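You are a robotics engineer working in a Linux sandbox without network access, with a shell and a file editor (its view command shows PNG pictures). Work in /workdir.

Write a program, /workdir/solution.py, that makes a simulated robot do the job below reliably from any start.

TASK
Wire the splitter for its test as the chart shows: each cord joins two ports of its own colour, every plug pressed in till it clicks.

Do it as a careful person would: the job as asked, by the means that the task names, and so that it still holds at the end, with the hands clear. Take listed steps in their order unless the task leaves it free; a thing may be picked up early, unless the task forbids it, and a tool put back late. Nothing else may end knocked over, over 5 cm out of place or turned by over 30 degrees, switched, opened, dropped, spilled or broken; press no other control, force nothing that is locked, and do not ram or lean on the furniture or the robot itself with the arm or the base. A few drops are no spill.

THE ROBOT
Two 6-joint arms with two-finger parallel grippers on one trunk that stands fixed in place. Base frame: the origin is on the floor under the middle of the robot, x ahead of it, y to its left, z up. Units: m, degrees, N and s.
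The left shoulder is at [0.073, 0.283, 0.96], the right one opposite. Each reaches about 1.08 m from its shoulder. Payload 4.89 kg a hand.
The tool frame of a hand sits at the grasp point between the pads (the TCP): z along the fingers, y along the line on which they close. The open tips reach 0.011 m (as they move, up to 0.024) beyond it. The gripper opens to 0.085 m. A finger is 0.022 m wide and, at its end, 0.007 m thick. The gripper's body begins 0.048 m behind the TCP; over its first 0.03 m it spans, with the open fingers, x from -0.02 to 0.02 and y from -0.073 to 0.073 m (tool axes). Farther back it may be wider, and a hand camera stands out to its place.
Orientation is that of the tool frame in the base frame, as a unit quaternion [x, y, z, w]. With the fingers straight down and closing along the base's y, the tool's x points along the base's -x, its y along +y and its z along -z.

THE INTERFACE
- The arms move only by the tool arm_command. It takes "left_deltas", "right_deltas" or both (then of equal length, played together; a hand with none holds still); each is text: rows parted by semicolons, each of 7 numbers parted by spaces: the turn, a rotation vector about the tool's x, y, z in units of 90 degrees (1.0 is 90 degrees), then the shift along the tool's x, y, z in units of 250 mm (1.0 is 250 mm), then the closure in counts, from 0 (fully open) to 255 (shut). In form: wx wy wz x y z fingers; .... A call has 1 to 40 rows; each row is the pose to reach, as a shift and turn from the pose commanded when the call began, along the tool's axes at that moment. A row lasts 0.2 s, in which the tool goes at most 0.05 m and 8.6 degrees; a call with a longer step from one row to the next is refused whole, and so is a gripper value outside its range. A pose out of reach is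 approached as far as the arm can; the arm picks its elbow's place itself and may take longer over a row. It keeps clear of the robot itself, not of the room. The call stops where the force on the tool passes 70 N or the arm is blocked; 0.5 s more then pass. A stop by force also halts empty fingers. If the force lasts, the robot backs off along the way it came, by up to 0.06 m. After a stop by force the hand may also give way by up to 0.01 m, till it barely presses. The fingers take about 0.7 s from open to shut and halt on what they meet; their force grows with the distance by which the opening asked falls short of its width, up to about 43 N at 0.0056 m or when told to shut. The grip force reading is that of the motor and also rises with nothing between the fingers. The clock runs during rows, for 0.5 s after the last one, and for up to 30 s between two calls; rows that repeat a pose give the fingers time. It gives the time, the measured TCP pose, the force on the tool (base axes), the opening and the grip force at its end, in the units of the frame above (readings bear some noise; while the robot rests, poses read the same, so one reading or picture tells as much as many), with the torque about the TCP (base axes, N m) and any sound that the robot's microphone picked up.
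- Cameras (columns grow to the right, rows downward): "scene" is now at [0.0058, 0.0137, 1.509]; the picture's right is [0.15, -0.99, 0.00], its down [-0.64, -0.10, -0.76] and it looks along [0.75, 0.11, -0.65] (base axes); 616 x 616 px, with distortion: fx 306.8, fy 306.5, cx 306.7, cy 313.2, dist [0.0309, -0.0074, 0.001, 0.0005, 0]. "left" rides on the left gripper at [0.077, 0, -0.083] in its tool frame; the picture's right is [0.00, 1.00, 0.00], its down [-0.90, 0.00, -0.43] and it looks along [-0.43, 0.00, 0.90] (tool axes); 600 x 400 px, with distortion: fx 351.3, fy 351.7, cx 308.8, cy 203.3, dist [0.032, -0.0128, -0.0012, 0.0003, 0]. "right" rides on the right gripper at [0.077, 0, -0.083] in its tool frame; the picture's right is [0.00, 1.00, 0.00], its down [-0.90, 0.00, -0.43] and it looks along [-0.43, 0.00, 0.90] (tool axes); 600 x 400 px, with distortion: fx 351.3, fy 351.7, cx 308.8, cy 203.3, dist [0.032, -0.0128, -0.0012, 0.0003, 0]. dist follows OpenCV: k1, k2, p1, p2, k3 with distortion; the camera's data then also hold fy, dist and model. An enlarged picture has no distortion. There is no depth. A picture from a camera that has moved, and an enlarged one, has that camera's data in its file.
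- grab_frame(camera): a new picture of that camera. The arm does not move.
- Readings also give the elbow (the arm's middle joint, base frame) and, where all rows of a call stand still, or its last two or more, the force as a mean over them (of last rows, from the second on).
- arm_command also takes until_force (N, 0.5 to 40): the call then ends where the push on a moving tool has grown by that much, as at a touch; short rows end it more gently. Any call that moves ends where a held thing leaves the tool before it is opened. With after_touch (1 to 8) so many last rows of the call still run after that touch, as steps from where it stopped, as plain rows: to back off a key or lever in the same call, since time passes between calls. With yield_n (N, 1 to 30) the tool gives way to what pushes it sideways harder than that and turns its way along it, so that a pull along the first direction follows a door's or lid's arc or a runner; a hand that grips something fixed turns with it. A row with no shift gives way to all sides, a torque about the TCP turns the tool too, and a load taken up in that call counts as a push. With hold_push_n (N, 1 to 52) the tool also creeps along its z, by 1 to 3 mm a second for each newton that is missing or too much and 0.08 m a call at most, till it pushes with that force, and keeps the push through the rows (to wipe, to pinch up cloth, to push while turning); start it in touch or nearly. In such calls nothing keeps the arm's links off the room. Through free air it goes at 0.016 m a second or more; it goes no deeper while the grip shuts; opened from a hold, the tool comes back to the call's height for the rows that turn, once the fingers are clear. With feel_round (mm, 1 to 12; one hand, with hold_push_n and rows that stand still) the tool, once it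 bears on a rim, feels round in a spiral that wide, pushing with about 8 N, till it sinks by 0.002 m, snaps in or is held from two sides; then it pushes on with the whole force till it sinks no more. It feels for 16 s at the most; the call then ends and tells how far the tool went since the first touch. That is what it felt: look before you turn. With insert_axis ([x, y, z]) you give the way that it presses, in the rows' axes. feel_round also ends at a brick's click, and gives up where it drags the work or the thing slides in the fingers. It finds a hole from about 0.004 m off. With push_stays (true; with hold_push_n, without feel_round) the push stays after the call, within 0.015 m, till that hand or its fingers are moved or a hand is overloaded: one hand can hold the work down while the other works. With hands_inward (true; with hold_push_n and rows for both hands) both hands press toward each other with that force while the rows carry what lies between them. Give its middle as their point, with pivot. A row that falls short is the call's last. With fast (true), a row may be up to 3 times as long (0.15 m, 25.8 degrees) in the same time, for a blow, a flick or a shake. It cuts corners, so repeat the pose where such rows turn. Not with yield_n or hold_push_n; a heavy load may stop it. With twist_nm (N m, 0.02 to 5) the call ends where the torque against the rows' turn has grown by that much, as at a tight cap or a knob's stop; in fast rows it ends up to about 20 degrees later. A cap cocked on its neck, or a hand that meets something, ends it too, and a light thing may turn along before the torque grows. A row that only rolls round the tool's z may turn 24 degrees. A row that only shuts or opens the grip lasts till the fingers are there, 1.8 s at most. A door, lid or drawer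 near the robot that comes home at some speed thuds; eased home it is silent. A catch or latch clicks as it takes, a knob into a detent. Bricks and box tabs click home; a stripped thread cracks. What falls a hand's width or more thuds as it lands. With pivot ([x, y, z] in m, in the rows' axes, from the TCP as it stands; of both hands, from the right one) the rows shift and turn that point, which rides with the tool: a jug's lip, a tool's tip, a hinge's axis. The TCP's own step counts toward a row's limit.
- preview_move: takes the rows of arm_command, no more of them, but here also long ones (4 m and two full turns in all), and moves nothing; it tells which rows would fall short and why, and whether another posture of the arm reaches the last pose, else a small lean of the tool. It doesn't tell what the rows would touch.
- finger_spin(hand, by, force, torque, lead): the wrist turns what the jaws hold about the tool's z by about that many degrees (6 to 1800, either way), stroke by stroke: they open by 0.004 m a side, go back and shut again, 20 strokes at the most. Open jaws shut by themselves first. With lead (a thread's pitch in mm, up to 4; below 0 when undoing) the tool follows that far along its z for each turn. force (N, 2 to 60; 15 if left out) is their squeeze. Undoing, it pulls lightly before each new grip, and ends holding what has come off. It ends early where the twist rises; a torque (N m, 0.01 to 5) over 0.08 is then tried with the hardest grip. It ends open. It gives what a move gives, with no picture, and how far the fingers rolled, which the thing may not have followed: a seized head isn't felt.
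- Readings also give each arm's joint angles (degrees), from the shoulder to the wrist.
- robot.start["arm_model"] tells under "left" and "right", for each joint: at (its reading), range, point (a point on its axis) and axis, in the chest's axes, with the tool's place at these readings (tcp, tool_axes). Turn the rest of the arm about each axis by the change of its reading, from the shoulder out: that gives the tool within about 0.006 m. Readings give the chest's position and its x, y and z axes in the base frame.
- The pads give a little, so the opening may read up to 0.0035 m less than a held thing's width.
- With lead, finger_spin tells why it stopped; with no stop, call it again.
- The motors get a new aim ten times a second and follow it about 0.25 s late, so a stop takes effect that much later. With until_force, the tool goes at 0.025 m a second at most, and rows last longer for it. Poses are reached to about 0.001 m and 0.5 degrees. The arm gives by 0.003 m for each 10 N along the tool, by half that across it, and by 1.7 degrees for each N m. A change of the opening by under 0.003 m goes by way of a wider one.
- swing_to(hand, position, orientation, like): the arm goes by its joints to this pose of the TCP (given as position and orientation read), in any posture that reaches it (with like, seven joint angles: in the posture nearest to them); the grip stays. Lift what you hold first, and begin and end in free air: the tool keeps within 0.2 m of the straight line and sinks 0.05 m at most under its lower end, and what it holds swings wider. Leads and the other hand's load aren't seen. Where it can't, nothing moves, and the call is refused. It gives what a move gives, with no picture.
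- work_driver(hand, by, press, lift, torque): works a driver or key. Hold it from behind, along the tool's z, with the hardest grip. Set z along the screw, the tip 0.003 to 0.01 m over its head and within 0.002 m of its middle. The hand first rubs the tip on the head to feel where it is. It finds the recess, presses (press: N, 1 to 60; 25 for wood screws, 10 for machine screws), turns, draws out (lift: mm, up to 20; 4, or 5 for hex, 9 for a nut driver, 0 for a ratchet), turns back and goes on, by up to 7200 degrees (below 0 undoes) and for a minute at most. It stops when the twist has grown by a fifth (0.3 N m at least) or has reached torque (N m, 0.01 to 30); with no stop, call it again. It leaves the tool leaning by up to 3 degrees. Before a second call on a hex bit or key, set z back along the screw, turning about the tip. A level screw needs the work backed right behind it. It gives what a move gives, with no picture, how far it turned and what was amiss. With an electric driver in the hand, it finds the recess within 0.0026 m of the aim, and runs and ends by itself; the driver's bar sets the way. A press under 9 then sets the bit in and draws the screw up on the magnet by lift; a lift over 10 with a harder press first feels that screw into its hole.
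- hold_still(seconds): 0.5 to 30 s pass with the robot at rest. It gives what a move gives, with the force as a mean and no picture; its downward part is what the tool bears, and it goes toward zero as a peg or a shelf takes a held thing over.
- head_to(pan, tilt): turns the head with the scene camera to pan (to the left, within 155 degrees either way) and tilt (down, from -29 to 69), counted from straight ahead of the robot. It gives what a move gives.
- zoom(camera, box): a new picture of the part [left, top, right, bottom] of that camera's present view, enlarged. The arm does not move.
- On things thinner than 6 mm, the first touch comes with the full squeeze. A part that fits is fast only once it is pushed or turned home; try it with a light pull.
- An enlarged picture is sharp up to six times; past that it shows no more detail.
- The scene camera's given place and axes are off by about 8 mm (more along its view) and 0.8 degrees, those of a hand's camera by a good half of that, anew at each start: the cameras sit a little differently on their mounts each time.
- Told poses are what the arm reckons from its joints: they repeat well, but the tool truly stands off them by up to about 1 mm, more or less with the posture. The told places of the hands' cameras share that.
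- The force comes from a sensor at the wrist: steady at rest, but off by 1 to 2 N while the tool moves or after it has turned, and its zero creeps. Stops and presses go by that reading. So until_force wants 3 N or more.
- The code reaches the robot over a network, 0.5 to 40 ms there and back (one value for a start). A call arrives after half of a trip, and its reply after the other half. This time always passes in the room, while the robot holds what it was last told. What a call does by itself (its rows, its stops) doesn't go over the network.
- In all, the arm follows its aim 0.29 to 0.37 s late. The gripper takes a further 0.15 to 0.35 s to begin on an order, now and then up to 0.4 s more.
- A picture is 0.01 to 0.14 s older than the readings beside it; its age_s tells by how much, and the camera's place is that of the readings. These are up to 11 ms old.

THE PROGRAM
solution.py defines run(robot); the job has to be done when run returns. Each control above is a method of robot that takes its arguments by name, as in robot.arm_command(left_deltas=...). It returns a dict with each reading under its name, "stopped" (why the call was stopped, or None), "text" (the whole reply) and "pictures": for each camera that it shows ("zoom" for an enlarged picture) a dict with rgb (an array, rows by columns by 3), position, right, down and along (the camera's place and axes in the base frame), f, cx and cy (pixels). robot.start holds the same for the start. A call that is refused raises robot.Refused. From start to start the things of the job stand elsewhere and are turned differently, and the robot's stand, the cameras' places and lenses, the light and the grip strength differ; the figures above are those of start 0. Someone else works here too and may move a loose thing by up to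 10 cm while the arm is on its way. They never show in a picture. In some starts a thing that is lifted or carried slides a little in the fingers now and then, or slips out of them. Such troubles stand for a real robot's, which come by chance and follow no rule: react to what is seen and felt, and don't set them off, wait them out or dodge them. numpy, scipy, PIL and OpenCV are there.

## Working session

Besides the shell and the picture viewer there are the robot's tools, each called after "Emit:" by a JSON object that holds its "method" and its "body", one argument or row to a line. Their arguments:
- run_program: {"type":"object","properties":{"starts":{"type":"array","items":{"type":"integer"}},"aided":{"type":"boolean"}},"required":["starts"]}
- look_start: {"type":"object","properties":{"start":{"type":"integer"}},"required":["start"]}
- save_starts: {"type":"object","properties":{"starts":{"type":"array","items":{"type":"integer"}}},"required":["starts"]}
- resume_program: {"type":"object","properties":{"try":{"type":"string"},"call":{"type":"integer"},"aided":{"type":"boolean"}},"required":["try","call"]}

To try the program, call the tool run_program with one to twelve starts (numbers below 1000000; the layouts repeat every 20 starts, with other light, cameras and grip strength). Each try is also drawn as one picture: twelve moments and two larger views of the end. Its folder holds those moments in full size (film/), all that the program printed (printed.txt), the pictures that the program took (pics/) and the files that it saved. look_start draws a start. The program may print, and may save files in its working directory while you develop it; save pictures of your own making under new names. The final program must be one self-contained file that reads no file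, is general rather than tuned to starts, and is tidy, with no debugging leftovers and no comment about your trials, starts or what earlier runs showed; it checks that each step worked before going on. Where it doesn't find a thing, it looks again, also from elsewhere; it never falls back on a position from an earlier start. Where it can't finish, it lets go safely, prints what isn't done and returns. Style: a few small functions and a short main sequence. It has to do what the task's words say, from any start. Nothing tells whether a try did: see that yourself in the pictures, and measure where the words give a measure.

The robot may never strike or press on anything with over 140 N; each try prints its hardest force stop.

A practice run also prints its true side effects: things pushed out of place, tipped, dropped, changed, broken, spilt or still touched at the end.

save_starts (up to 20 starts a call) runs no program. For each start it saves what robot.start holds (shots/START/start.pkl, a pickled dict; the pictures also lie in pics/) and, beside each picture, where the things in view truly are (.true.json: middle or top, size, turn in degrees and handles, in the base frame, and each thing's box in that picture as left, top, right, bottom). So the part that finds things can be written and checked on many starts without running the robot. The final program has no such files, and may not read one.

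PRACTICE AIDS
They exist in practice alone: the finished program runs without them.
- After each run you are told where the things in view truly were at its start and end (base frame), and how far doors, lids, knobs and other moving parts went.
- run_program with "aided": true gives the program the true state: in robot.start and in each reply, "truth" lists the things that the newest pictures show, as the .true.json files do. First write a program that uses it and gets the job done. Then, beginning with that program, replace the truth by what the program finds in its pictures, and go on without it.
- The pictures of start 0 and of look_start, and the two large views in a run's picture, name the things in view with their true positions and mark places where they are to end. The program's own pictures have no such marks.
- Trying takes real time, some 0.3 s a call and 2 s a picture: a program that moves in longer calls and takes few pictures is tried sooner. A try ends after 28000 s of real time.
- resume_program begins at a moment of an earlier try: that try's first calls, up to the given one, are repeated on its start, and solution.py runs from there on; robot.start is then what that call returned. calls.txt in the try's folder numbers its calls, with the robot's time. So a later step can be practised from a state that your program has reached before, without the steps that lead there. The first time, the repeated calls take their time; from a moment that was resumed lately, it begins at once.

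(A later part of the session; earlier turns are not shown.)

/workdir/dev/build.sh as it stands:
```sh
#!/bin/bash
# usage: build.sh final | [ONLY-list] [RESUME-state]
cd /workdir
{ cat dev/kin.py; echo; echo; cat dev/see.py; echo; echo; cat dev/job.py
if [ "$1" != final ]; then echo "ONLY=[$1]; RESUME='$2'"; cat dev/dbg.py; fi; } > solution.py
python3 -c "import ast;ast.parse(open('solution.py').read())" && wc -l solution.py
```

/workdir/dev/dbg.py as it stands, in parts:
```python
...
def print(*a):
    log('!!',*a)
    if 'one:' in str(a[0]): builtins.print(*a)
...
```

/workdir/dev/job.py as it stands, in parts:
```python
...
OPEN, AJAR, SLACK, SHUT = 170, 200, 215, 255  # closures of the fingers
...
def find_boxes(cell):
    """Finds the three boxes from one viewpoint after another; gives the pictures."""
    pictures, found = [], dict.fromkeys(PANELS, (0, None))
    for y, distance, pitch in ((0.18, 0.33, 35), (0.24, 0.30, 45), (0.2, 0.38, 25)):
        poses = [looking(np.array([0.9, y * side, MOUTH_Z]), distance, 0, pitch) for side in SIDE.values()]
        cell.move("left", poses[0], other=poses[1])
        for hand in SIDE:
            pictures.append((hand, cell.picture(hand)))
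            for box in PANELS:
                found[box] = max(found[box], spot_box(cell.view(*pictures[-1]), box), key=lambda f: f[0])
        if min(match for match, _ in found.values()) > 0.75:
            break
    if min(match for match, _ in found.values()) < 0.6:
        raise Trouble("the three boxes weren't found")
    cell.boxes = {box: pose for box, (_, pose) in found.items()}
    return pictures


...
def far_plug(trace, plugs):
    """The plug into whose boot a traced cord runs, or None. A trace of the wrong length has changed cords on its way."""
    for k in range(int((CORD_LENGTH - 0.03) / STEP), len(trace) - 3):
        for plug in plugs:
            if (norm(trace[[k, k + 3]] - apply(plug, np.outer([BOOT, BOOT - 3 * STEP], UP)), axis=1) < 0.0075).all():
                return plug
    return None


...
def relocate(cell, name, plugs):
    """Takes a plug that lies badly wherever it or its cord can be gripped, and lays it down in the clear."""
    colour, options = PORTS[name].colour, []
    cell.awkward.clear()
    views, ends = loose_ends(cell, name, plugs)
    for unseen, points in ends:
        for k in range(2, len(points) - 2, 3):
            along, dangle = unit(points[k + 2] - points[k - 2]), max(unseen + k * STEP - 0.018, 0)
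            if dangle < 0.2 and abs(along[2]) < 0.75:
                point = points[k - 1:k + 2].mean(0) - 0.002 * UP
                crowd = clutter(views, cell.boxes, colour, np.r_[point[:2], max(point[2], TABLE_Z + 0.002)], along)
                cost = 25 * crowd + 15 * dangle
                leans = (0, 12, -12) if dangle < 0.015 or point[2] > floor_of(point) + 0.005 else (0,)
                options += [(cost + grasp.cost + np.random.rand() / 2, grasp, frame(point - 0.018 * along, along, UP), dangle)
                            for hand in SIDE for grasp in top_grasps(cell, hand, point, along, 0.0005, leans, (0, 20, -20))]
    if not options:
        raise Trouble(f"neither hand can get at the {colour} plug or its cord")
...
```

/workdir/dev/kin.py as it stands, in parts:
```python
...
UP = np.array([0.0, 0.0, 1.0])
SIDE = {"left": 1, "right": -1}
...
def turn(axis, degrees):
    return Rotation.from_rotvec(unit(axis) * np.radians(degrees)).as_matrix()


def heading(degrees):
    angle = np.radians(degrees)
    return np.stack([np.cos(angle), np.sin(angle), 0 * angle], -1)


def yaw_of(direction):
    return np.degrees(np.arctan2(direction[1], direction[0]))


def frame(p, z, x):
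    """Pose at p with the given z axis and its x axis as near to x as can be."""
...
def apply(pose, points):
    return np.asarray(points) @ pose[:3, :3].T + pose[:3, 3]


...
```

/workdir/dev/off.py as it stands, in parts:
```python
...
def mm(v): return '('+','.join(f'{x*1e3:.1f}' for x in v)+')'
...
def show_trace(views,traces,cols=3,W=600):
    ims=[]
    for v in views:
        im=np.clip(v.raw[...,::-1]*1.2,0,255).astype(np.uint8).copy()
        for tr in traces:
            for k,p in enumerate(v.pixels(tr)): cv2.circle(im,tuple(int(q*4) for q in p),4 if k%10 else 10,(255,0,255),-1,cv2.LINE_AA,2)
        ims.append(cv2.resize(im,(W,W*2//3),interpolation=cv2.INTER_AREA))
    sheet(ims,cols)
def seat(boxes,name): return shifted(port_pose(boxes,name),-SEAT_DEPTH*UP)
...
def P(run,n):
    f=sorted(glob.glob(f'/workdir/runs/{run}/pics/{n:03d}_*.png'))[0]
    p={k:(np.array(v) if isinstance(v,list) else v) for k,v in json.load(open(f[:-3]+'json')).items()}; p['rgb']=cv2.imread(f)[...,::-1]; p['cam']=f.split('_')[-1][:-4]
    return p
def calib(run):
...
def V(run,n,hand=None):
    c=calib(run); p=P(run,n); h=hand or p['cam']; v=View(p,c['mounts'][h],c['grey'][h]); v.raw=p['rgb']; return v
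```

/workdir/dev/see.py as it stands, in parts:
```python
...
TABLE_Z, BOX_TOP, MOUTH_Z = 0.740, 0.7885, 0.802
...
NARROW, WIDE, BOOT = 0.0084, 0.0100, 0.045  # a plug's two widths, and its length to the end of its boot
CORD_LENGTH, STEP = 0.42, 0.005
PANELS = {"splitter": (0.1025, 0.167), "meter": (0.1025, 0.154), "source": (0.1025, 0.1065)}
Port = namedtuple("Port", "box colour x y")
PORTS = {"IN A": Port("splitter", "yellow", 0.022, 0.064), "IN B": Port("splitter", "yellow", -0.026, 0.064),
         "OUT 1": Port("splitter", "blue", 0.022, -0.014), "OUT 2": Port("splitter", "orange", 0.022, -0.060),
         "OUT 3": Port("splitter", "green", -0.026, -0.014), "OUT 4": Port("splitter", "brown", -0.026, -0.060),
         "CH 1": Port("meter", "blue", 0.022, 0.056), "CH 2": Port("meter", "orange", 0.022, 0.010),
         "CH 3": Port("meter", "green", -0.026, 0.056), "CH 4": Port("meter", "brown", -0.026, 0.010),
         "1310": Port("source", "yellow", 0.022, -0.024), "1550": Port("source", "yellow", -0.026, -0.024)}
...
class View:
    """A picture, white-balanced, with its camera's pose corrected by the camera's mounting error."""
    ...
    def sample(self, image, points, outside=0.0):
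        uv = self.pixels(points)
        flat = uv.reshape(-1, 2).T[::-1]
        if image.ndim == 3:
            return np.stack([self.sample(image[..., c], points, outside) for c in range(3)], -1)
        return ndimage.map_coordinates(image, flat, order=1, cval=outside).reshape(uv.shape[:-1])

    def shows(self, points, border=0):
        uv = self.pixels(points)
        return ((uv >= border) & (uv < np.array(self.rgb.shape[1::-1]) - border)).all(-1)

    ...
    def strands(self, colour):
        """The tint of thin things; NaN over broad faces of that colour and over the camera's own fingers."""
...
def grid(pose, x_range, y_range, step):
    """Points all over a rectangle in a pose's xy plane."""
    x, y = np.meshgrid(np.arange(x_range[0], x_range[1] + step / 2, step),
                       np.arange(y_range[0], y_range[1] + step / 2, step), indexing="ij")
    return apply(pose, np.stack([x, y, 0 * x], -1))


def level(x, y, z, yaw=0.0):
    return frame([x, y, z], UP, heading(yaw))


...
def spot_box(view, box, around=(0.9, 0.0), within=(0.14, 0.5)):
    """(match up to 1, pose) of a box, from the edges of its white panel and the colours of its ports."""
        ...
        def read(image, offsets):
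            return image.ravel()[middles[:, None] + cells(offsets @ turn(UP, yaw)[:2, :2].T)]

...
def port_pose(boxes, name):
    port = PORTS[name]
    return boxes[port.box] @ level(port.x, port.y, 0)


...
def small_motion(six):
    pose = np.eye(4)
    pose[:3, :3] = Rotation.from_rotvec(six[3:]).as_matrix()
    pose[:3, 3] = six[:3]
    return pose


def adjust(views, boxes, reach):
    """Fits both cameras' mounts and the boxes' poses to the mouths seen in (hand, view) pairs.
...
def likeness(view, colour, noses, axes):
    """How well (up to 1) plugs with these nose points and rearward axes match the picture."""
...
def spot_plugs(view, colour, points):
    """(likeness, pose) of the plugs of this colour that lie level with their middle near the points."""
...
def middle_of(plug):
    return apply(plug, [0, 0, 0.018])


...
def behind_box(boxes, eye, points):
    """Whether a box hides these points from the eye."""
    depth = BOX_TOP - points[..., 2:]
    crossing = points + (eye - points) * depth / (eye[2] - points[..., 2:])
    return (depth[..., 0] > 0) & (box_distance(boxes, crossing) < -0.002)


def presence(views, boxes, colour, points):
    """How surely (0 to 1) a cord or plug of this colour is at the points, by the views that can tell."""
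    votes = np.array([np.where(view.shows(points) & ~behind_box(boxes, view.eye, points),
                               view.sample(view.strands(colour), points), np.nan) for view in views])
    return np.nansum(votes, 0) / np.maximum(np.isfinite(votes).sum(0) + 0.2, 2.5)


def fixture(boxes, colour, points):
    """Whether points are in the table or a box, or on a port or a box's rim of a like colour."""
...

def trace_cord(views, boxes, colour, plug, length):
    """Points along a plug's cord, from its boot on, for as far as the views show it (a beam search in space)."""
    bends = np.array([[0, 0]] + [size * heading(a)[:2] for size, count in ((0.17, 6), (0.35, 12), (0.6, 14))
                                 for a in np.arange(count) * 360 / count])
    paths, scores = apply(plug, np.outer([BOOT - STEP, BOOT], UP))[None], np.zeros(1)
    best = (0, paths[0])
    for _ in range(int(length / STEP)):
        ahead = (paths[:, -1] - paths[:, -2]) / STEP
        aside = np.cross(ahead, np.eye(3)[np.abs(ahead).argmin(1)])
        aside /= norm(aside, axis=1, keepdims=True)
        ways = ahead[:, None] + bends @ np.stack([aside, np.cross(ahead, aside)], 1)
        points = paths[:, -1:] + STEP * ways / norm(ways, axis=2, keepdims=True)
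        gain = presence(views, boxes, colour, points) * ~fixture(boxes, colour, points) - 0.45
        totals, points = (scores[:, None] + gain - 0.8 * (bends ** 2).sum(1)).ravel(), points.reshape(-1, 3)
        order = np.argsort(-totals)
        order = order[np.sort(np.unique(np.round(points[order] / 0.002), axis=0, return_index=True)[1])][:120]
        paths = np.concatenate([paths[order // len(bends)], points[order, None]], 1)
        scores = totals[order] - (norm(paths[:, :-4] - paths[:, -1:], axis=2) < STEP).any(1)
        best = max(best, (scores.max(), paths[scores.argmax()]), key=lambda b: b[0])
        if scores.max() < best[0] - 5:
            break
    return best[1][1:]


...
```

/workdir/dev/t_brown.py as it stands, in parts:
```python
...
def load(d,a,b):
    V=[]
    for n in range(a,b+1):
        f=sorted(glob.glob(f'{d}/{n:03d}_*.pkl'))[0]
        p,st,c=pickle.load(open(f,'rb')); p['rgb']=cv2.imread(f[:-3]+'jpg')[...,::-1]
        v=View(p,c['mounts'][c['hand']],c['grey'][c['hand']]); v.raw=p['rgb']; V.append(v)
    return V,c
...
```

View /tmp/m.png

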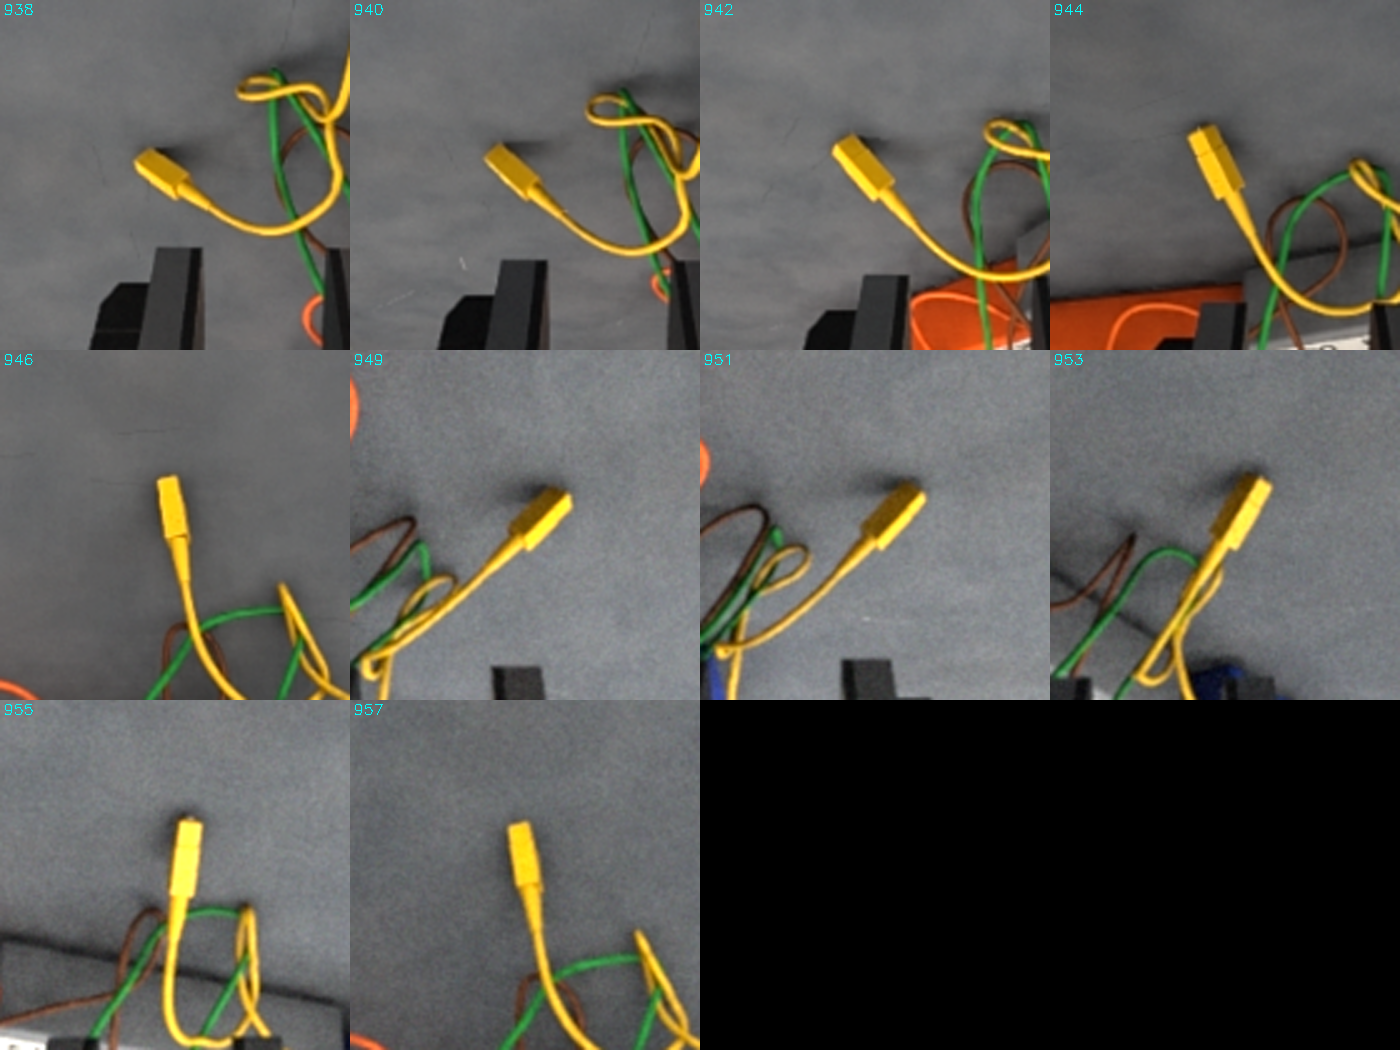

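```bash
cd /workdir && cat dev/t_id.py; cat > dev/t_90.py <<'EOF'
exec(open('/workdir/dev/off.py').read())
def plug_in_space(views, boxes, colour, sighted):
    points = grid(level(*middle_of(sighted)), (-0.03, 0.03), (-0.03, 0.03), 0.002).reshape(-1, 3)
    points = (points + np.arange(0, 0.06, 0.002)[:, None, None] * UP).reshape(-1, 3)
    solid = presence(views, boxes, colour, points + 0.003 * np.vstack([np.eye(3), -np.eye(3)])[:, None]).mean(0)
    points = points[np.argsort(-solid * ~fixture(boxes, colour, points))[:80]]
    axes = np.array([turn(heading(yaw - 90), rise) @ heading(yaw) for yaw in yaw_of(sighted[:3, 2]) + np.arange(-60, 61, 10) for rise in range(-30, 71, 10)])
    noses = points[:, None] - 0.016 * axes
    scores = np.mean([likeness(view, colour, noses, np.broadcast_to(axes, noses.shape)) for view in views], 0)
    i, j = np.unravel_index(scores.argmax(), scores.shape)
    return scores.max(), frame(noses[i, j], axes[j], np.cross(UP, axes[j]))
run='025_start90'; c=calib(run)
ns=[938,940,942,944,946,949,951,953,955,957]
vs=[V(run,n) for n in ns]
for n in (925,926):
    v=V(run,n); pts=grid(level(.745,-.06,TABLE_Z+.005),(-.04,.04),(-.04,.04),.0015).reshape(-1,3)
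    for s,p in spot_plugs(v,'yellow',pts):
        t=time.time(); sc,q=plug_in_space(vs,c['boxes'],'yellow',p)
        body = apply(q, np.outer(np.arange(0, BOOT - STEP / 2, STEP), UP))
        print(n,round(s,2),mm(middle_of(p)),'->',round(sc,2),mm(middle_of(q)),q[:3,2],presence(vs,c['boxes'],'yellow',body).mean(),time.time()-t)
tr=trace_cord(vs,c['boxes'],'yellow',q,.455); print(len(tr)*5,mm(tr[-1]),tr[:,2].max(), mm(seat(c['boxes'],'1550')[:3,3]))
show_trace([vs[k] for k in (0,2,4,5,7,9)],[np.vstack([body,tr])],3,500)
EOF
python3 dev/t_90.py
```

```text
exec(open('/workdir/dev/off.py').read())
import re
for d in sorted(glob.glob(f'/workdir/runs/{sys.argv[1]}*')):
    run=d.split('/')[-1]; name=None; plugs=None; pend=None
    for l in open(d+'/log.txt'):
        if '=====' in l: name=l.split('===== ')[1].split(' real')[0]; plugs=None
        if ' plugs ' in l and name in('IN A','1310','1550','IN B'):
            plugs=[]
            for x,y,z,yaw in re.findall(r"\(([-\d.]+),([-\d.]+),([-\d.]+)\)(-?\d+)",l):
                a=heading(float(yaw)); plugs.append(frame(np.array([float(x),float(y),float(z)])/1e3-.018*a,a,np.cross(UP,a)))
        if ' survey ' in l and plugs is not None and pend is None and name=='IN A':
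            a,b=map(int,l.split()[-2:]); V=[L(run+'/..//'+run,n) if 0 else L(run+'/',n) if 0 else None for n in ()]
            V=[]
            for n in range(a,b+1):
                f=sorted(glob.glob(f'{d}/{n:03d}_*.pkl'))[0]
                p,st,c=pickle.load(open(f,'rb')); p['rgb']=cv2.imread(f[:-3]+'jpg')[...,::-1]
                v=View(p,c['mounts'][c['hand']],c['grey'][c['hand']]); v.raw=p['rgb']; V.append(v)
            tr=trace_cord(V,c['boxes'],'yellow',seat(c['boxes'],'1310'),.455)
            own=far_plug(tr,plugs)
            info=[(int(norm(tr-apply(p,BOOT*UP),axis=1).argmin()*5),round(norm(tr-apply(p,BOOT*UP),axis=1).min()*1e3,1)) for p in plugs]
            pend=(len(tr)*5,None if own is None else mm(middle_of(own)),info)
        if ' ours ' in l and pend:
            print(run,pend,'| was',l.split('ours')[1].strip()); pend=None; plugs=None
925 0.94 (746.2,-68.6,745.0) -> 0.93 (739.4,-60.3,756.5) [0.6179 0.1772 0.766 ] 0.9302625053588601 1.5865507125854492
925 0.61 (773.3,-80.2,745.0) -> 0.71 (744.6,-58.0,760.5) [0.6287 0.1336 0.766 ] 0.9800205043717928 2.0929884910583496
925 0.58 (786.9,-19.7,745.0) -> 0.54 (799.1,-1.0,776.9) [0.1057 0.3253 0.9397] 0.8058634039799036 2.1454966068267822
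925 0.51 (729.6,-73.2,745.0) -> 0.62 (736.1,-61.9,754.0) [-0.7912 -0.3522 -0.5   ] 0.7311099602116479 2.1938233375549316
926 0.95 (746.2,-54.9,745.0) -> 0.92 (739.6,-60.5,758.3) [0.7433 0.1853 0.6428] 0.9628113162803236 2.0286450386047363
926 0.64 (774.7,-42.9,745.0) -> 0.66 (745.9,-56.8,762.5) [0.6412 0.0448 0.766 ] 0.9800390480390563 1.889756679534912
460 (856.7,51.1,806.4) 0.8549600279588538 (852.2,129.8,795.2)
```

View /tmp/m.png

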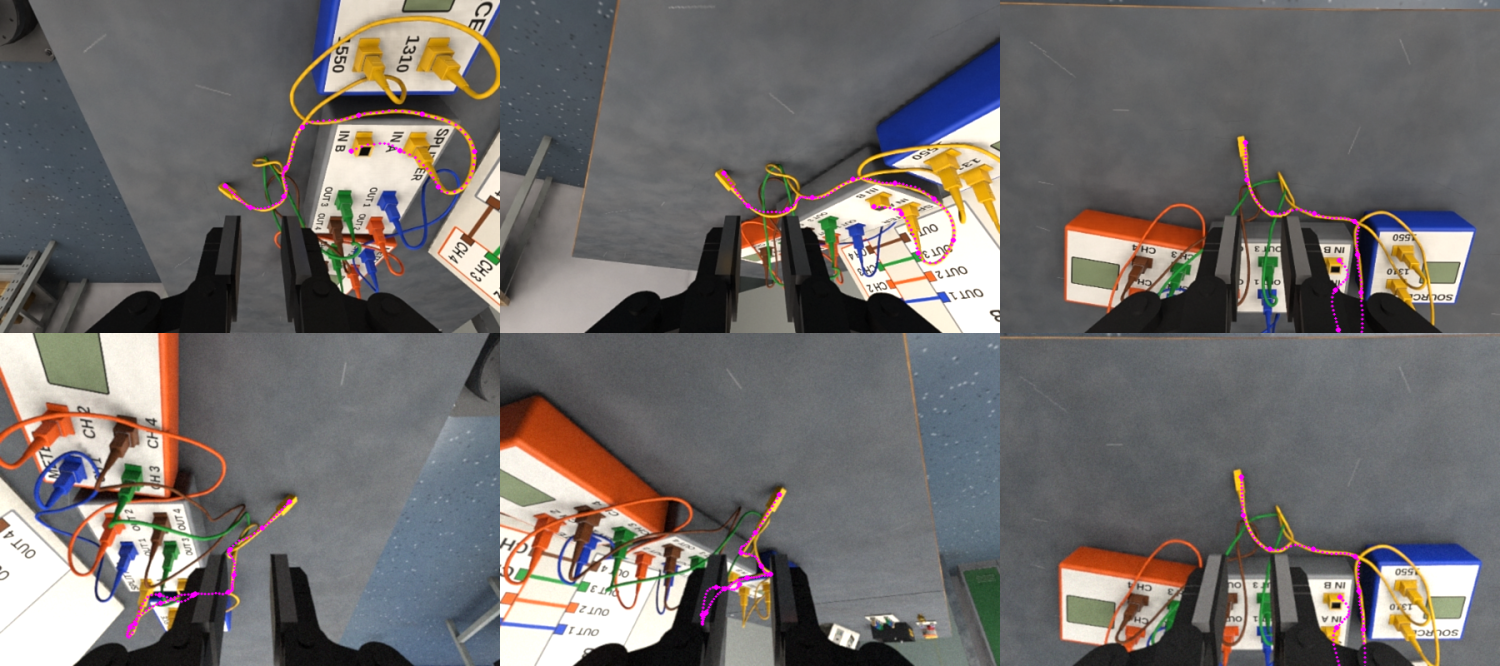

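```bash
cd /workdir && python3 - <<'EOF'
import re
s=open('dev/see.py').read()
s=s.replace('''def trace_cord(views, boxes, colour, plug, length):''','''def plug_in_space(views, boxes, colour, sighted):
    """(likeness, pose) of a plug near where it was sighted, at whatever height and slope it lies."""
    points = grid(level(*middle_of(sighted)), (-0.03, 0.03), (-0.03, 0.03), 0.002)
    points = (points + np.arange(0, 0.06, 0.002)[:, None, None, None] * UP).reshape(-1, 3)
    solid = presence(views, boxes, colour, points + 0.003 * np.vstack([np.eye(3), -np.eye(3)])[:, None]).mean(0)
    points = points[np.argsort(-solid * ~fixture(boxes, colour, points))[:80]]
    axes = np.array([turn(heading(yaw - 90), rise) @ heading(yaw)
                     for yaw in yaw_of(sighted[:3, 2]) + np.arange(-60, 61, 10) for rise in range(-30, 71, 10)])
    noses = points[:, None] - 0.016 * axes
    scores = np.mean([likeness(view, colour, noses, np.broadcast_to(axes, noses.shape)) for view in views], 0)
    i, j = np.unravel_index(scores.argmax(), scores.shape)
    return scores.max(), frame(noses[i, j], axes[j], np.cross(UP, axes[j]))


def trace_cord(views, boxes, colour, plug, length):''')
open('dev/see.py','w').write(s)
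j=open('dev/job.py').read()
old='''            for box in PANELS:
                found[box] = max(found[box], spot_box(cell.view(*pictures[-1]), box), key=lambda f: f[0])
'''
new='''            for error in (0, 0.012, -0.012):  # the camera may sit off along its view
                view = View(pictures[-1][1], cell.mounts[hand] @ level(0, 0, error), cell.grey[hand])
                for box in (box for box in PANELS if found[box][0] < 0.85):
                    match, pose = spot_box(view, box)
                    found[box] = max(found[box], (match - 4 * abs(error), pose), key=lambda f: f[0])
'''
assert old in j
j=j.replace(old,new)
open('dev/job.py','w').write(j)
EOF
cat > dev/t_cal.py <<'EOF'
exec(open('/workdir/dev/off.py').read())
from multiprocessing import Pool
def job(a):
    run,k=a
    rng=np.random.default_rng(k*100+int(run.split('start')[1]))
    ns=sorted(int(x.split('/')[-1].split('_')[0]) for x in glob.glob(f'/workdir/runs/{run}/pics/*t.png')); ns=[n for n in ns if 0<n<=31]
    ps=[P(run,n) for n in ns]; c=calib(run); grey=c['grey']
    true={}
    for h in SIDE:
        true[h]=small_motion(np.r_[rng.normal(0,.004,2),rng.choice([-1,1])*rng.uniform(.012,.021),rng.normal(0,.008,3)])
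    for p in ps:
        T=frame(p['position'],p['along'],p['right'])@c['mounts'][p['cam']]@inv(true[p['cam']])
        p['position'],p['right'],p['down'],p['along']=T[:3,3],T[:3,0],T[:3,1],T[:3,2]
    found=dict.fromkeys(PANELS,(0,None)); t=time.time()
    for p in ps[2:4]:
        for error in (0,.012,-.012):
            view=View(p,level(0,0,error),grey[p['cam']])
            for box in (box for box in PANELS if found[box][0] < 0.85):
                match,pose=spot_box(view,box); found[box]=max(found[box],(match-4*abs(error),pose),key=lambda f:f[0])
    t=time.time()-t
    boxes={b:f[1] for b,f in found.items()}; mounts=dict.fromkeys(SIDE,np.eye(4)); e0=max(norm(boxes[b][:2,3]-c['boxes'][b][:2,3]) for b in ('splitter','source'))
    tour=[p for p in ps[2:] if p['position'][0]>0][:14]
    for reach in (.012,.004,.002): mounts,boxes,seen=adjust([(p['cam'],View(p,mounts[p['cam']],grey[p['cam']])) for p in tour],boxes,reach)
    return f"{run} {[round(true[h][2,3]*1e3) for h in SIDE]} match {[round(float(f[0]),2) for f in found.values()]} e0 {e0*1e3:.0f} seen {[seen.count(h) for h in SIDE]} mount err {[round(norm((inv(true[h])@mounts[h])[:3,3])*1e3,1) for h in SIDE]} t {t:.0f}"
runs=[f'025_start{n}' for n in (80,82,85,87,89,93,94,95,97,99)]
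def pre(r): calib(r)
with Pool(4) as p:
    p.map(pre,runs)
    for l in p.imap(job,[(r,k) for r in runs for k in range(2)]): print(l,flush=True)
EOF
nproc; OMP_NUM_THREADS=1 timeout 550 python3 dev/t_cal.py 2>&1 | sed 's/np.float64//g'
```

```text
2
025_start80 [17, -13] match [0.64, 0.86, 0.95] e0 12 seen [79, 13] mount err [(0.1), (0.6)] t 24
025_start80 [-14, 14] match [0.88, 0.61, 0.94] e0 6 seen [79, 13] mount err [(0.1), (0.7)] t 14
025_start82 [21, -13] match [0.87, 0.95, 0.9] e0 11 seen [50, 47] mount err [(0.1), (0.2)] t 22
025_start82 [-15, -21] match [0.91, 0.87, 0.91] e0 14 seen [50, 47] mount err [(0.1), (0.2)] t 19
025_start85 [16, -17] match [0.62, 0.95, 0.85] e0 12 seen [62, 25] mount err [(0.7), (0.5)] t 31
025_start85 [15, -14] match [0.95, 0.85, 0.95] e0 7 seen [62, 25] mount err [(1.0), (0.8)] t 21
025_start87 [16, -15] match [0.86, 0.9, 0.95] e0 12 seen [31, 45] mount err [(0.3), (0.1)] t 28
025_start87 [-15, 12] match [0.91, 0.92, 0.95] e0 12 seen [31, 45] mount err [(0.3), (0.2)] t 28
025_start89 [-12, 14] match [0.95, 0.95, 0.95] e0 10 seen [55, 33] mount err [(0.3), (0.5)] t 19
025_start89 [19, -16] match [0.93, 0.95, 0.95] e0 5 seen [55, 32] mount err [(0.3), (0.6)] t 23
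025_start93 [-16, -12] match [0.95, 0.89, 0.93] e0 11 seen [34, 60] mount err [(0.5), (0.6)] t 24
025_start93 [13, 19] match [0.93, 0.95, 0.95] e0 11 seen [34, 60] mount err [(0.5), (0.6)] t 29
025_start94 [-12, 21] match [0.88, 0.95, 0.95] e0 5 seen [33, 48] mount err [(0.8), (0.9)] t 27
025_start94 [16, -16] match [0.9, 0.93, 0.95] e0 10 seen [33, 48] mount err [(0.7), (0.8)] t 35
025_start95 [-15, -16] match [0.92, 0.95, 0.93] e0 8 seen [60, 27] mount err [(0.7), (1.3)] t 20
025_start95 [-15, 18] match [0.83, 0.83, 0.91] e0 15 seen [60, 27] mount err [(0.7), (1.3)] t 33
025_start97 [21, 18] match [0.94, 0.78, 0.95] e0 11 seen [60, 35] mount err [(0.3), (1.7)] t 27
025_start97 [17, 13] match [0.92, 0.95, 0.91] e0 3 seen [60, 35] mount err [(0.2), (1.8)] t 23
025_start99 [-21, 17] match [0.73, 0.61, 0.91] e0 6 seen [54, 35] mount err [(0.1), (1.5)] t 29
025_start99 [-13, -15] match [0.93, 0.95, 0.95] e0 6 seen [54, 35] mount err [(0.1), (1.4)] t 22
```

Emit:
{"method": "save_starts", "body": {
  "starts": [90]
}}

```text
shots/90: start.pkl, pics/000_scene.true.json, pics/000_right.true.json, pics/000_left.true.json
```

```bash
cd /workdir && python3 - <<'EOF'
s=open('dev/see.py').read()
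old=s[s.index('def plug_in_space'):s.index('def trace_cord')]
new='''def plug_in_space(views, boxes, colour, sighted):
    """(likeness, pose) of a loose plug near where it was sighted, at whatever height and slope its cord props it."""
    ports = np.array([port_pose(boxes, name)[:2, 3] for name in PORTS])
    points = grid(level(*middle_of(sighted)), (-0.03, 0.03), (-0.03, 0.03), 0.002)
    points = (points + np.arange(0, 0.06, 0.002)[:, None, None, None] * UP).reshape(-1, 3)
    points = points[(norm(points[:, None, :2] - ports, axis=2).min(1) > 0.012) & ~fixture(boxes, colour, points)]
    solid = presence(views, boxes, colour, points + 0.003 * np.vstack([np.eye(3), -np.eye(3)])[:, None]).mean(0)
    axes = np.array([turn(heading(yaw - 90), rise) @ heading(yaw)
                     for yaw in yaw_of(sighted[:3, 2]) + np.arange(-60, 61, 10) for rise in range(-30, 71, 10)])
    noses = points[np.argsort(-solid)[:80], None] - 0.016 * axes
    scores = np.mean([likeness(view, colour, noses, np.broadcast_to(axes, noses.shape)) for view in views], 0)
    i, j = np.unravel_index(scores.argmax(), scores.shape)
    return scores.max(), frame(noses[i, j], axes[j], np.cross(UP, axes[j]))


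'''
s=s.replace(old,new)
open('dev/see.py','w').write(s)
j=open('dev/job.py').read()
old='''        for plug in plugs:
            body = apply(plug, np.outer(np.arange(0, BOOT - STEP / 2, STEP), UP))
            if presence(views, cell.boxes, colour, body).mean() > 0.6:
                ends.append((0, np.vstack([body, trace_cord(views, cell.boxes, colour, plug, 0.12)])))
'''
new='''        body = np.outer(np.arange(0, BOOT - STEP / 2, STEP), UP)
        for plug in plugs:
            seen = presence(views, cell.boxes, colour, apply(plug, body)).mean()
            if seen < 0.75:
                match, propped = plug_in_space(views, cell.boxes, colour, plug)
                seen, plug = (match, propped) if match > max(seen, 0.65) else (seen, plug)
            if seen > 0.6:
                ends.append((0, np.vstack([apply(plug, body), trace_cord(views, cell.boxes, colour, plug, 0.12)])))
'''
assert old in j
j=j.replace(old,new)
old="if dangle < 0.2 and abs(along[2]) < 0.75:"
assert old in j
j=j.replace(old,"if dangle < 0.2 and abs(along[2]) < (0.75 if dangle > 0.02 else 0.95):")
open('dev/job.py','w').write(j)
EOF
sed -i 's/pend=(len(tr)\*5,/pend=(len(tr)*5,round(tr[:,2].max(),3),/' dev/t_id.py
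(OMP_NUM_THREADS=1 timeout 500 python3 dev/t_id.py 024 > /tmp/a.txt 2>&1 &  OMP_NUM_THREADS=1 timeout 500 python3 dev/t_id.py 022 > /tmp/b.txt 2>&1; wait); cat /tmp/a.txt /tmp/b.txt | sed 's/np.float64//g' | cut -c1-150
cat > dev/t_90b.py <<'EOF'
exec(open('/workdir/dev/off.py').read())
run='025_start90'; c=calib(run)
vs=[V(run,n) for n in (962,964,966,968,970,973,975,977,979)]
tr=trace_cord(vs,c['boxes'],'yellow',seat(c['boxes'],'1550'),.455); print(len(tr)*5); print((tr[::4]*1e3).round())
EOF
python3 dev/t_90b.py | tr '\n' ' '
```

```text
024_start61 (460, (0.849), '(738.6,-20.3,745.0)', [(415, (1.3)), (225, (184.4)), (220, (150.8))]) | was ['(738.6,-20.3,745.0)']
024_start63 (460, (0.85), '(747.5,70.0,745.0)', [(455, (94.6)), (450, (62.7)), (415, (3.5))]) | was ['(747.5,70.0,745.0)']
024_start65 (460, (0.849), '(728.8,21.9,745.0)', [(415, (97.9)), (415, (2.7)), (325, (27.3))]) | was ['(728.8,21.9,745.0)']
024_start66 (460, (0.852), '(701.2,264.6,745.0)', [(345, (271.9)), (345, (245.0)), (415, (2.2))]) | was ['(701.2,264.6,745.0)']
024_start68 (460, (0.849), '(666.5,49.2,745.0)', [(415, (2.3)), (235, (63.3)), (325, (84.2))]) | was ['(666.5,49.2,745.0)']
024_start69 (460, (0.849), None, [(455, (125.6)), (455, (97.1)), (455, (125.3))]) | was []
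024_start69 (460, (0.845), '(700.5,67.5,745.0)', [(415, (4.5)), (455, (86.0)), (455, (105.5))]) | was ['(700.5,67.5,745.0)']
024_start70 (460, (0.855), '(714.0,256.5,745.0)', [(440, (227.1)), (0, (218.7)), (430, (1.8))]) | was ['(714.0,256.5,745.0)']
024_start71 (460, (0.852), '(695.9,60.2,745.0)', [(415, (3.7)), (350, (104.3)), (375, (137.0))]) | was ['(695.9,60.2,745.0)']
024_start72 (460, (0.851), '(692.5,132.5,745.0)', [(430, (114.7)), (410, (142.5)), (420, (2.3))]) | was ['(692.5,132.5,745.0)']
024_start73 (460, (0.85), '(675.7,239.1,745.0)', [(0, (256.4)), (0, (227.5)), (415, (2.1))]) | was ['(675.7,239.1,745.0)']
024_start76 (460, (0.849), '(694.7,82.5,745.0)', [(430, (28.0)), (455, (16.7)), (430, (4.6))]) | was ['(694.7,82.5,745.0)']
024_start76 (460, (0.849), '(696.2,84.0,745.0)', [(430, (27.8)), (455, (17.0)), (430, (1.8))]) | was ['(696.2,84.0,745.0)']
024_start76 (460, (0.849), '(669.5,-9.3,745.0)', [(345, (55.7)), (420, (1.9)), (325, (6.8))]) | was ['(669.5,-9.3,745.0)']
024_start78 (460, (0.849), '(722.0,194.7,745.0)', [(455, (93.6)), (455, (116.9)), (410, (3.6))]) | was ['(722.0,194.7,745.0)']
022_start40 (460, (0.849), '(700.0,198.5,745.0)', [(395, (44.3)), (410, (4.3)), (380, (5.8))]) | was ['(700.0,198.5,745.0)']
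022_start40 (460, (0.851), '(701.1,197.2,745.0)', [(400, (43.0)), (415, (2.7)), (385, (3.0))]) | was ['(701.1,197.2,745.0)']
022_start40 (460, (0.852), '(694.0,84.5,745.0)', [(285, (83.1)), (420, (6.1)), (280, (38.4))]) | was ['(694.0,84.5,745.0)']
022_start42 (460, (0.849), '(725.5,6.5,745.0)', [(415, (3.3)), (280, (148.0)), (240, (117.9))]) | was ['(725.5,6.5,745.0)']
022_start44 (460, (0.852), '(695.9,237.7,745.0)', [(420, (235.6)), (455, (140.6)), (420, (1.8))]) | was ['(695.9,237.7,745.0)']
022_start45 (460, (0.849), '(727.3,14.4,745.0)', [(415, (101.8)), (415, (0.9)), (315, (29.6))]) | was ['(727.3,14.4,745.0)']
022_start47 (460, (0.85), '(658.4,246.7,745.0)', [(0, (250.2)), (315, (269.9)), (415, (2.1))]) | was ['(658.4,246.7,745.0)']
022_start48 (460, (0.848), '(699.2,70.5,745.0)', [(410, (1.3)), (320, (97.3)), (300, (60.4))]) | was ['(699.2,70.5,745.0)']
022_start49 (460, (0.847), None, [(455, (101.5)), (455, (73.7)), (455, (68.7))]) | was []
022_start49 (460, (0.847), '(702.2,142.5,745.0)', [(415, (2.2)), (455, (83.2)), (455, (77.5))]) | was ['(702.2,142.5,745.0)']
022_start50 (460, (0.851), None, [(455, (63.2)), (455, (71.3)), (355, (80.1))]) | was []
022_start50 (460, (0.854), '(660.0,210.0,745.0)', [(365, (199.1)), (440, (214.2)), (420, (1.0))]) | was ['(660.0,210.0,745.0)']
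022_start52 (460, (0.851), '(731.0,139.2,745.0)', [(455, (105.0)), (455, (131.8)), (420, (2.5))]) | was ['(731.0,139.2,745.0)']
022_start54 (460, (0.855), '(711.0,239.6,745.0)', [(455, (285.2)), (455, (257.7)), (415, (4.5))]) | was ['(711.0,239.6,745.0)']
022_start55 (460, (0.854), '(667.3,269.7,745.0)', [(425, (3.3)), (430, (81.9)), (455, (188.4))]) | was ['(667.3,269.7,745.0)']
022_start57 (460, (0.854), '(699.5,80.7,745.0)', [(425, (2.5)), (455, (44.4)), (455, (78.2))]) | was ['(699.5,80.7,745.0)']
195 [[852. 130. 840.]  [853. 141. 855.]  [851. 159. 862.]  [848. 177. 871.]  [854. 188. 886.]  [853. 201. 900.]  [842. 215. 909.]  [831. 229. 918.]  [820. 242. 928.]  [810. 256. 937.]] 
```

```bash
cd /workdir && python3 - <<'EOF'
s=open('dev/see.py').read()
old="CORD_LENGTH, STEP = 0.42, 0.005\n"
s=s.replace(old,old+"CORD_CEILING = 0.875  # a limp cord arches no higher\n")
old="""        gain = presence(views, boxes, colour, points) * ~fixture(boxes, colour, points) - 0.45
"""
new="""        free = ~fixture(boxes, colour, points) & (points[..., 2] < CORD_CEILING)
        gain = presence(views, boxes, colour, points) * free - 0.45
"""
assert old in s
open('dev/see.py','w').write(s.replace(old,new))
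EOF
python3 dev/t_90b.py | tr '\n' ' '; echo; awk '$1>=919 && $1<=927' runs/025_start90/calls.txt | cut -c1-140
cat > /tmp/mk.py <<'EOF'
exec(open('/workdir/dev/off.py').read())
import shutil
c=calib('025_start90'); print({b:mm(T[:3,3])+f'{yaw_of(T[:3,0]):.1f}' for b,T in c['boxes'].items()})
st=dict(c,closure=dict.fromkeys(SIDE,AJAR),held={},trail=None,awkward=[],seated=set(PORTS)-{'IN B'},heard=set())
pickle.dump(st,open('/workdir/runs/025_start90/state_923.pkl','wb')); shutil.copy('/workdir/shots/90/start.pkl','/workdir/runs/025_start90/first.pkl')
f=pickle.load(open('/workdir/shots/90/start.pkl','rb')); print(f.keys(), f['pictures']['left'].keys())
EOF
python3 /tmp/mk.py; dev/build.sh "5" /workdir/runs/025_start90/state_923.pkl
```

```text
355 [[852. 130. 840.]  [855. 142. 854.]  [856. 161. 858.]  [848. 175. 869.]  [831. 184. 872.]  [812. 189. 873.]  [801. 177. 869.]  [802. 160. 857.]  [805. 145. 846.]  [813. 135. 831.]  [824. 125. 817.]  [839. 120. 805.]  [854. 114. 793.]  [869. 118. 803.]  [870. 124. 822.]  [864. 134. 837.]  [853. 148. 847.]  [845. 163. 858.]] 
919 1622.3 s grab_frame
920 1622.9 s grab_frame
921 1627.2 s arm_command
922 1628.9 s arm_command
923 1628.9 s zoom
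924 1632.9 s arm_command
925 1632.9 s zoom
926 1637.4 s arm_command
927 1640.5 s arm_command
{'splitter': '(895.7,-15.0,803.9)-0.2', 'meter': '(891.3,-194.7,802.0)-9.0', 'source': '(878.0,154.0,803.9)0.5'}
dict_keys(['stopped', 'text', 't', 'left_position', 'left_orientation', 'left_force', 'left_torque', 'left_opening', 'left_grasp_force', 'left_joint angles', 'left_elbow', 'right_position', 'right_orientation', 'right_force', 'right_torque', 'right_opening', 'right_grasp_force', 'right_joint angles', 'right_elbow', 'chest position', 'chest axes', 'head pan, tilt', 'pictures', 'arm_model']) dict_keys(['position', 'right', 'down', 'along', 'f', 'cx', 'cy', 'fy', 'dist', 'model', 'age_s', 'rgb'])
1704 solution.py
```

```bash
cd /workdir && awk '$1>=912 && $1<=920' runs/025_start90/calls.txt | cut -c1-140; mv runs/025_start90/state_923.pkl runs/025_start90/state_918.pkl; dev/build.sh "5" /workdir/runs/025_start90/state_918.pkl; cat > dev/t_90b.py <<'EOF'
exec(open('/workdir/dev/off.py').read())
run='025_start90'; c=calib(run); boxes=c['boxes']
vs=[V(run,n) for n in (962,964,966,968,970,973,975,977,979)]
tr=trace_cord(vs,boxes,'yellow',seat(boxes,'1550'),.455); print(len(tr)*5)
points=tr[:40:2]
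votes = np.array([np.where(view.shows(points) & ~behind_box(boxes, view.eye, points), view.sample(view.strands('yellow'), points), np.nan) for view in vs])
print(votes.round(1))
show_trace(vs,[tr],3,500)
EOF
python3 dev/t_90b.py
```

```text
912 1610.7 s grab_frame
913 1612.4 s arm_command
914 1612.4 s grab_frame
915 1614.1 s arm_command
916 1614.2 s grab_frame
917 1617.1 s arm_command
918 1622.3 s arm_command
919 1622.3 s grab_frame
920 1622.9 s grab_frame
1704 solution.py
355
[[1.  0.1 1.  0.9 1.  1.  1.  1.  1.  1.  1.  0.9 1.  1.  1.  1.  1.  1.  1.  0.7]
 [nan 1.  1.  nan 1.  1.  1.  nan 0.  0.  0.  1.  1.  1.  1.  1.  1.  1.  1.  1. ]
 [1.  0.6 nan 0.  1.  1.  1.  1.  1.  1.  nan 1.  1.  1.  1.  1.  1.  0.2 0.1 1. ]
 [nan nan nan nan nan 0.  0.  0.  0.  0.  0.  0.  0.7 0.  1.  1.  1.  1.  nan nan]
 [nan nan nan nan nan nan nan nan 0.  0.  0.  0.  0.  0.  0.  nan nan nan nan nan]
 [1.  0.  nan nan nan nan nan nan nan nan nan nan nan nan nan nan nan nan nan nan]
 [0.9 nan nan nan nan nan nan nan nan nan nan nan nan nan nan nan nan 0.  0.  0. ]
 [0.9 0.  0.  0.  0.  0.  0.  0.  0.  0.  0.  0.  0.  0.  0.  0.  0.  0.  0.  0. ]
 [nan nan nan nan nan nan nan nan nan nan nan nan nan nan nan nan 0.  0.  0.  0.9]]
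```

View /tmp/m.png

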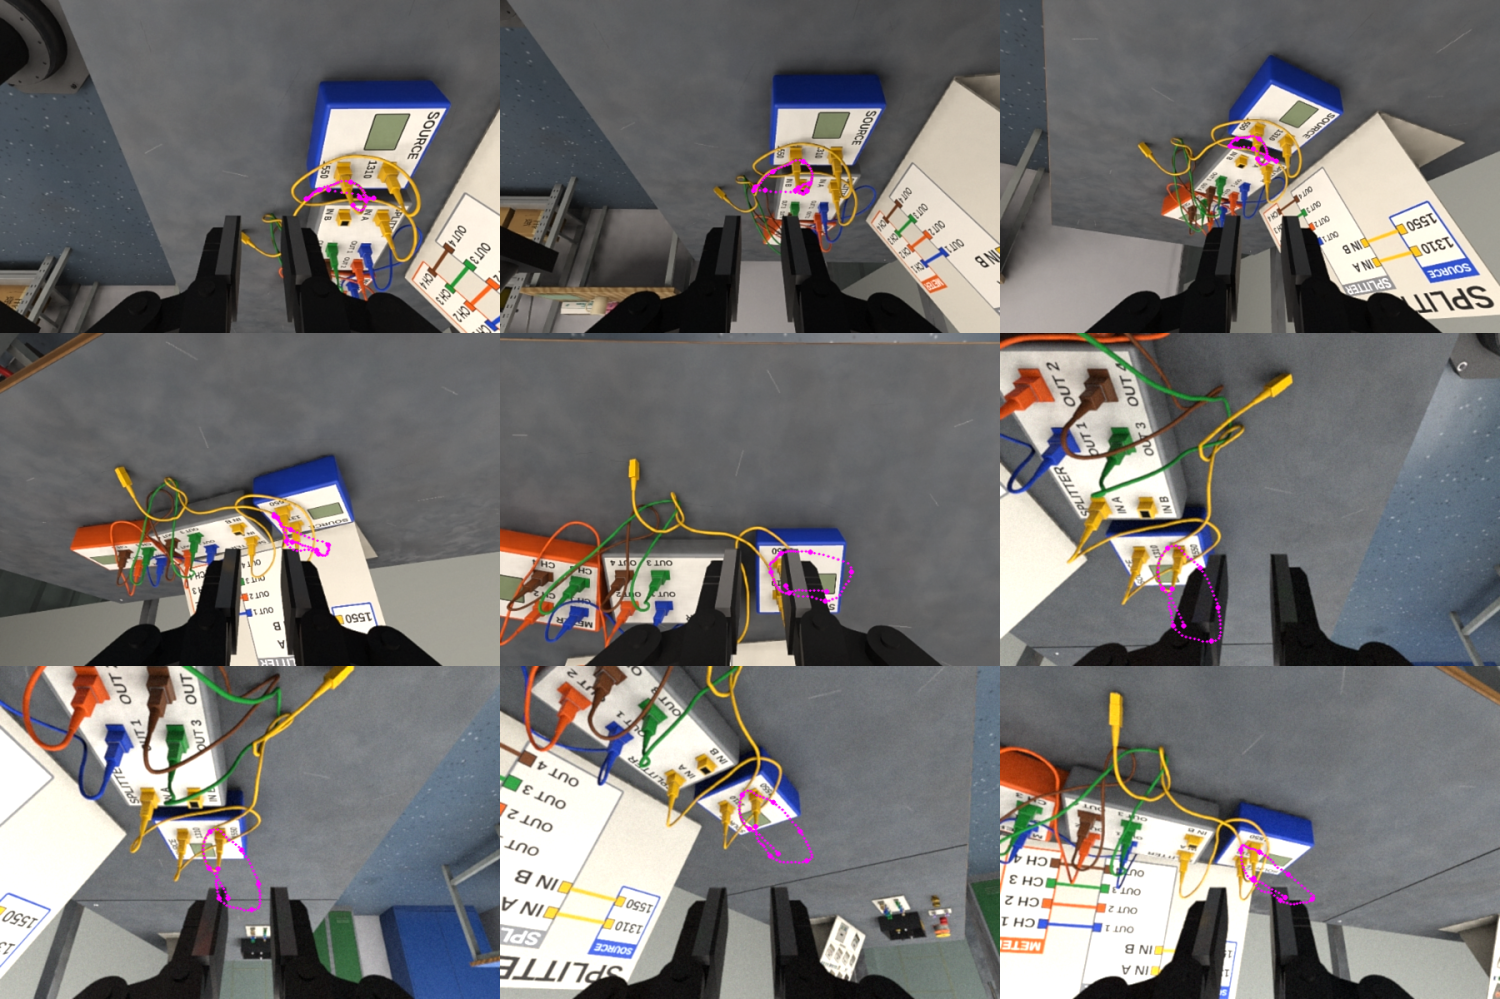

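Emit:
{"method": "resume_program", "body": {
  "try": "025_start90",
  "call": 918
}}

```text
start 90: the program ran to its end; ended at 1923 s after 185 calls; force stops 0; side effects: none; picture: runs/027_start90/film.png
truly, at the start (base frame, m): yellow test cord middle [0.62, 0.099, 0.742]; yellow test plug middle [0.616, -0.029, 0.745], turned 97.0 degrees; yellow test plug middle [0.651, -0.025, 0.745], turned 89.0 degrees; yellow test cord middle [0.76, 0.119, 0.743]; yellow test plug middle [0.695, 0.008, 0.745], turned 53.0 degrees; yellow test plug middle [0.729, -0.005, 0.745], turned 98.0 degrees; blue test cord middle [0.869, -0.279, 0.742]; blue test plug middle [0.778, -0.188, 0.745], turned 129.0 degrees; blue test plug middle [0.807, -0.167, 0.745], turned 125.0 degrees; orange test cord middle [0.607, -0.218, 0.742]; orange test plug middle [0.619, -0.09, 0.745], turned 29.0 degrees; orange test plug middle [0.654, -0.098, 0.745], turned 18.0 degrees; green test cord middle [0.756, -0.155, 0.742]; green test plug middle [0.772, -0.035, 0.745], turned 92.0 degrees; green test plug middle [0.808, -0.035, 0.745], turned 84.0 degrees; brown test cord middle [0.787, 0.163, 0.743]
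truly, at the end (base frame, m): yellow test cord middle [0.874, 0.105, 0.809]; yellow test plug middle [0.899, 0.13, 0.813], turned -89.0 degrees; yellow test plug middle [0.917, 0.049, 0.813], turned -90.0 degrees; yellow test cord middle [0.776, 0.029, 0.792]; yellow test plug middle [0.672, -0.063, 0.754], turned 149.0 degrees; yellow test plug middle [0.851, 0.129, 0.813], turned 91.0 degrees; blue test cord middle [0.953, -0.075, 0.796]; blue test plug middle [0.917, -0.029, 0.813], turned 90.0 degrees; blue test plug middle [0.927, -0.144, 0.813], turned -102.0 degrees; orange test cord middle [0.877, -0.141, 0.807]; orange test plug middle [0.917, -0.189, 0.813], turned -102.0 degrees; orange test plug middle [0.917, -0.075, 0.813], turned -90.0 degrees; green test cord middle [0.816, -0.067, 0.811]; green test plug middle [0.869, -0.029, 0.813], turned 90.0 degrees; green test plug middle [0.88, -0.134, 0.813], turned -102.0 degrees; brown test cord middle [0.836, -0.085, 0.801]
Not done: no plug is seated in IN B.
```

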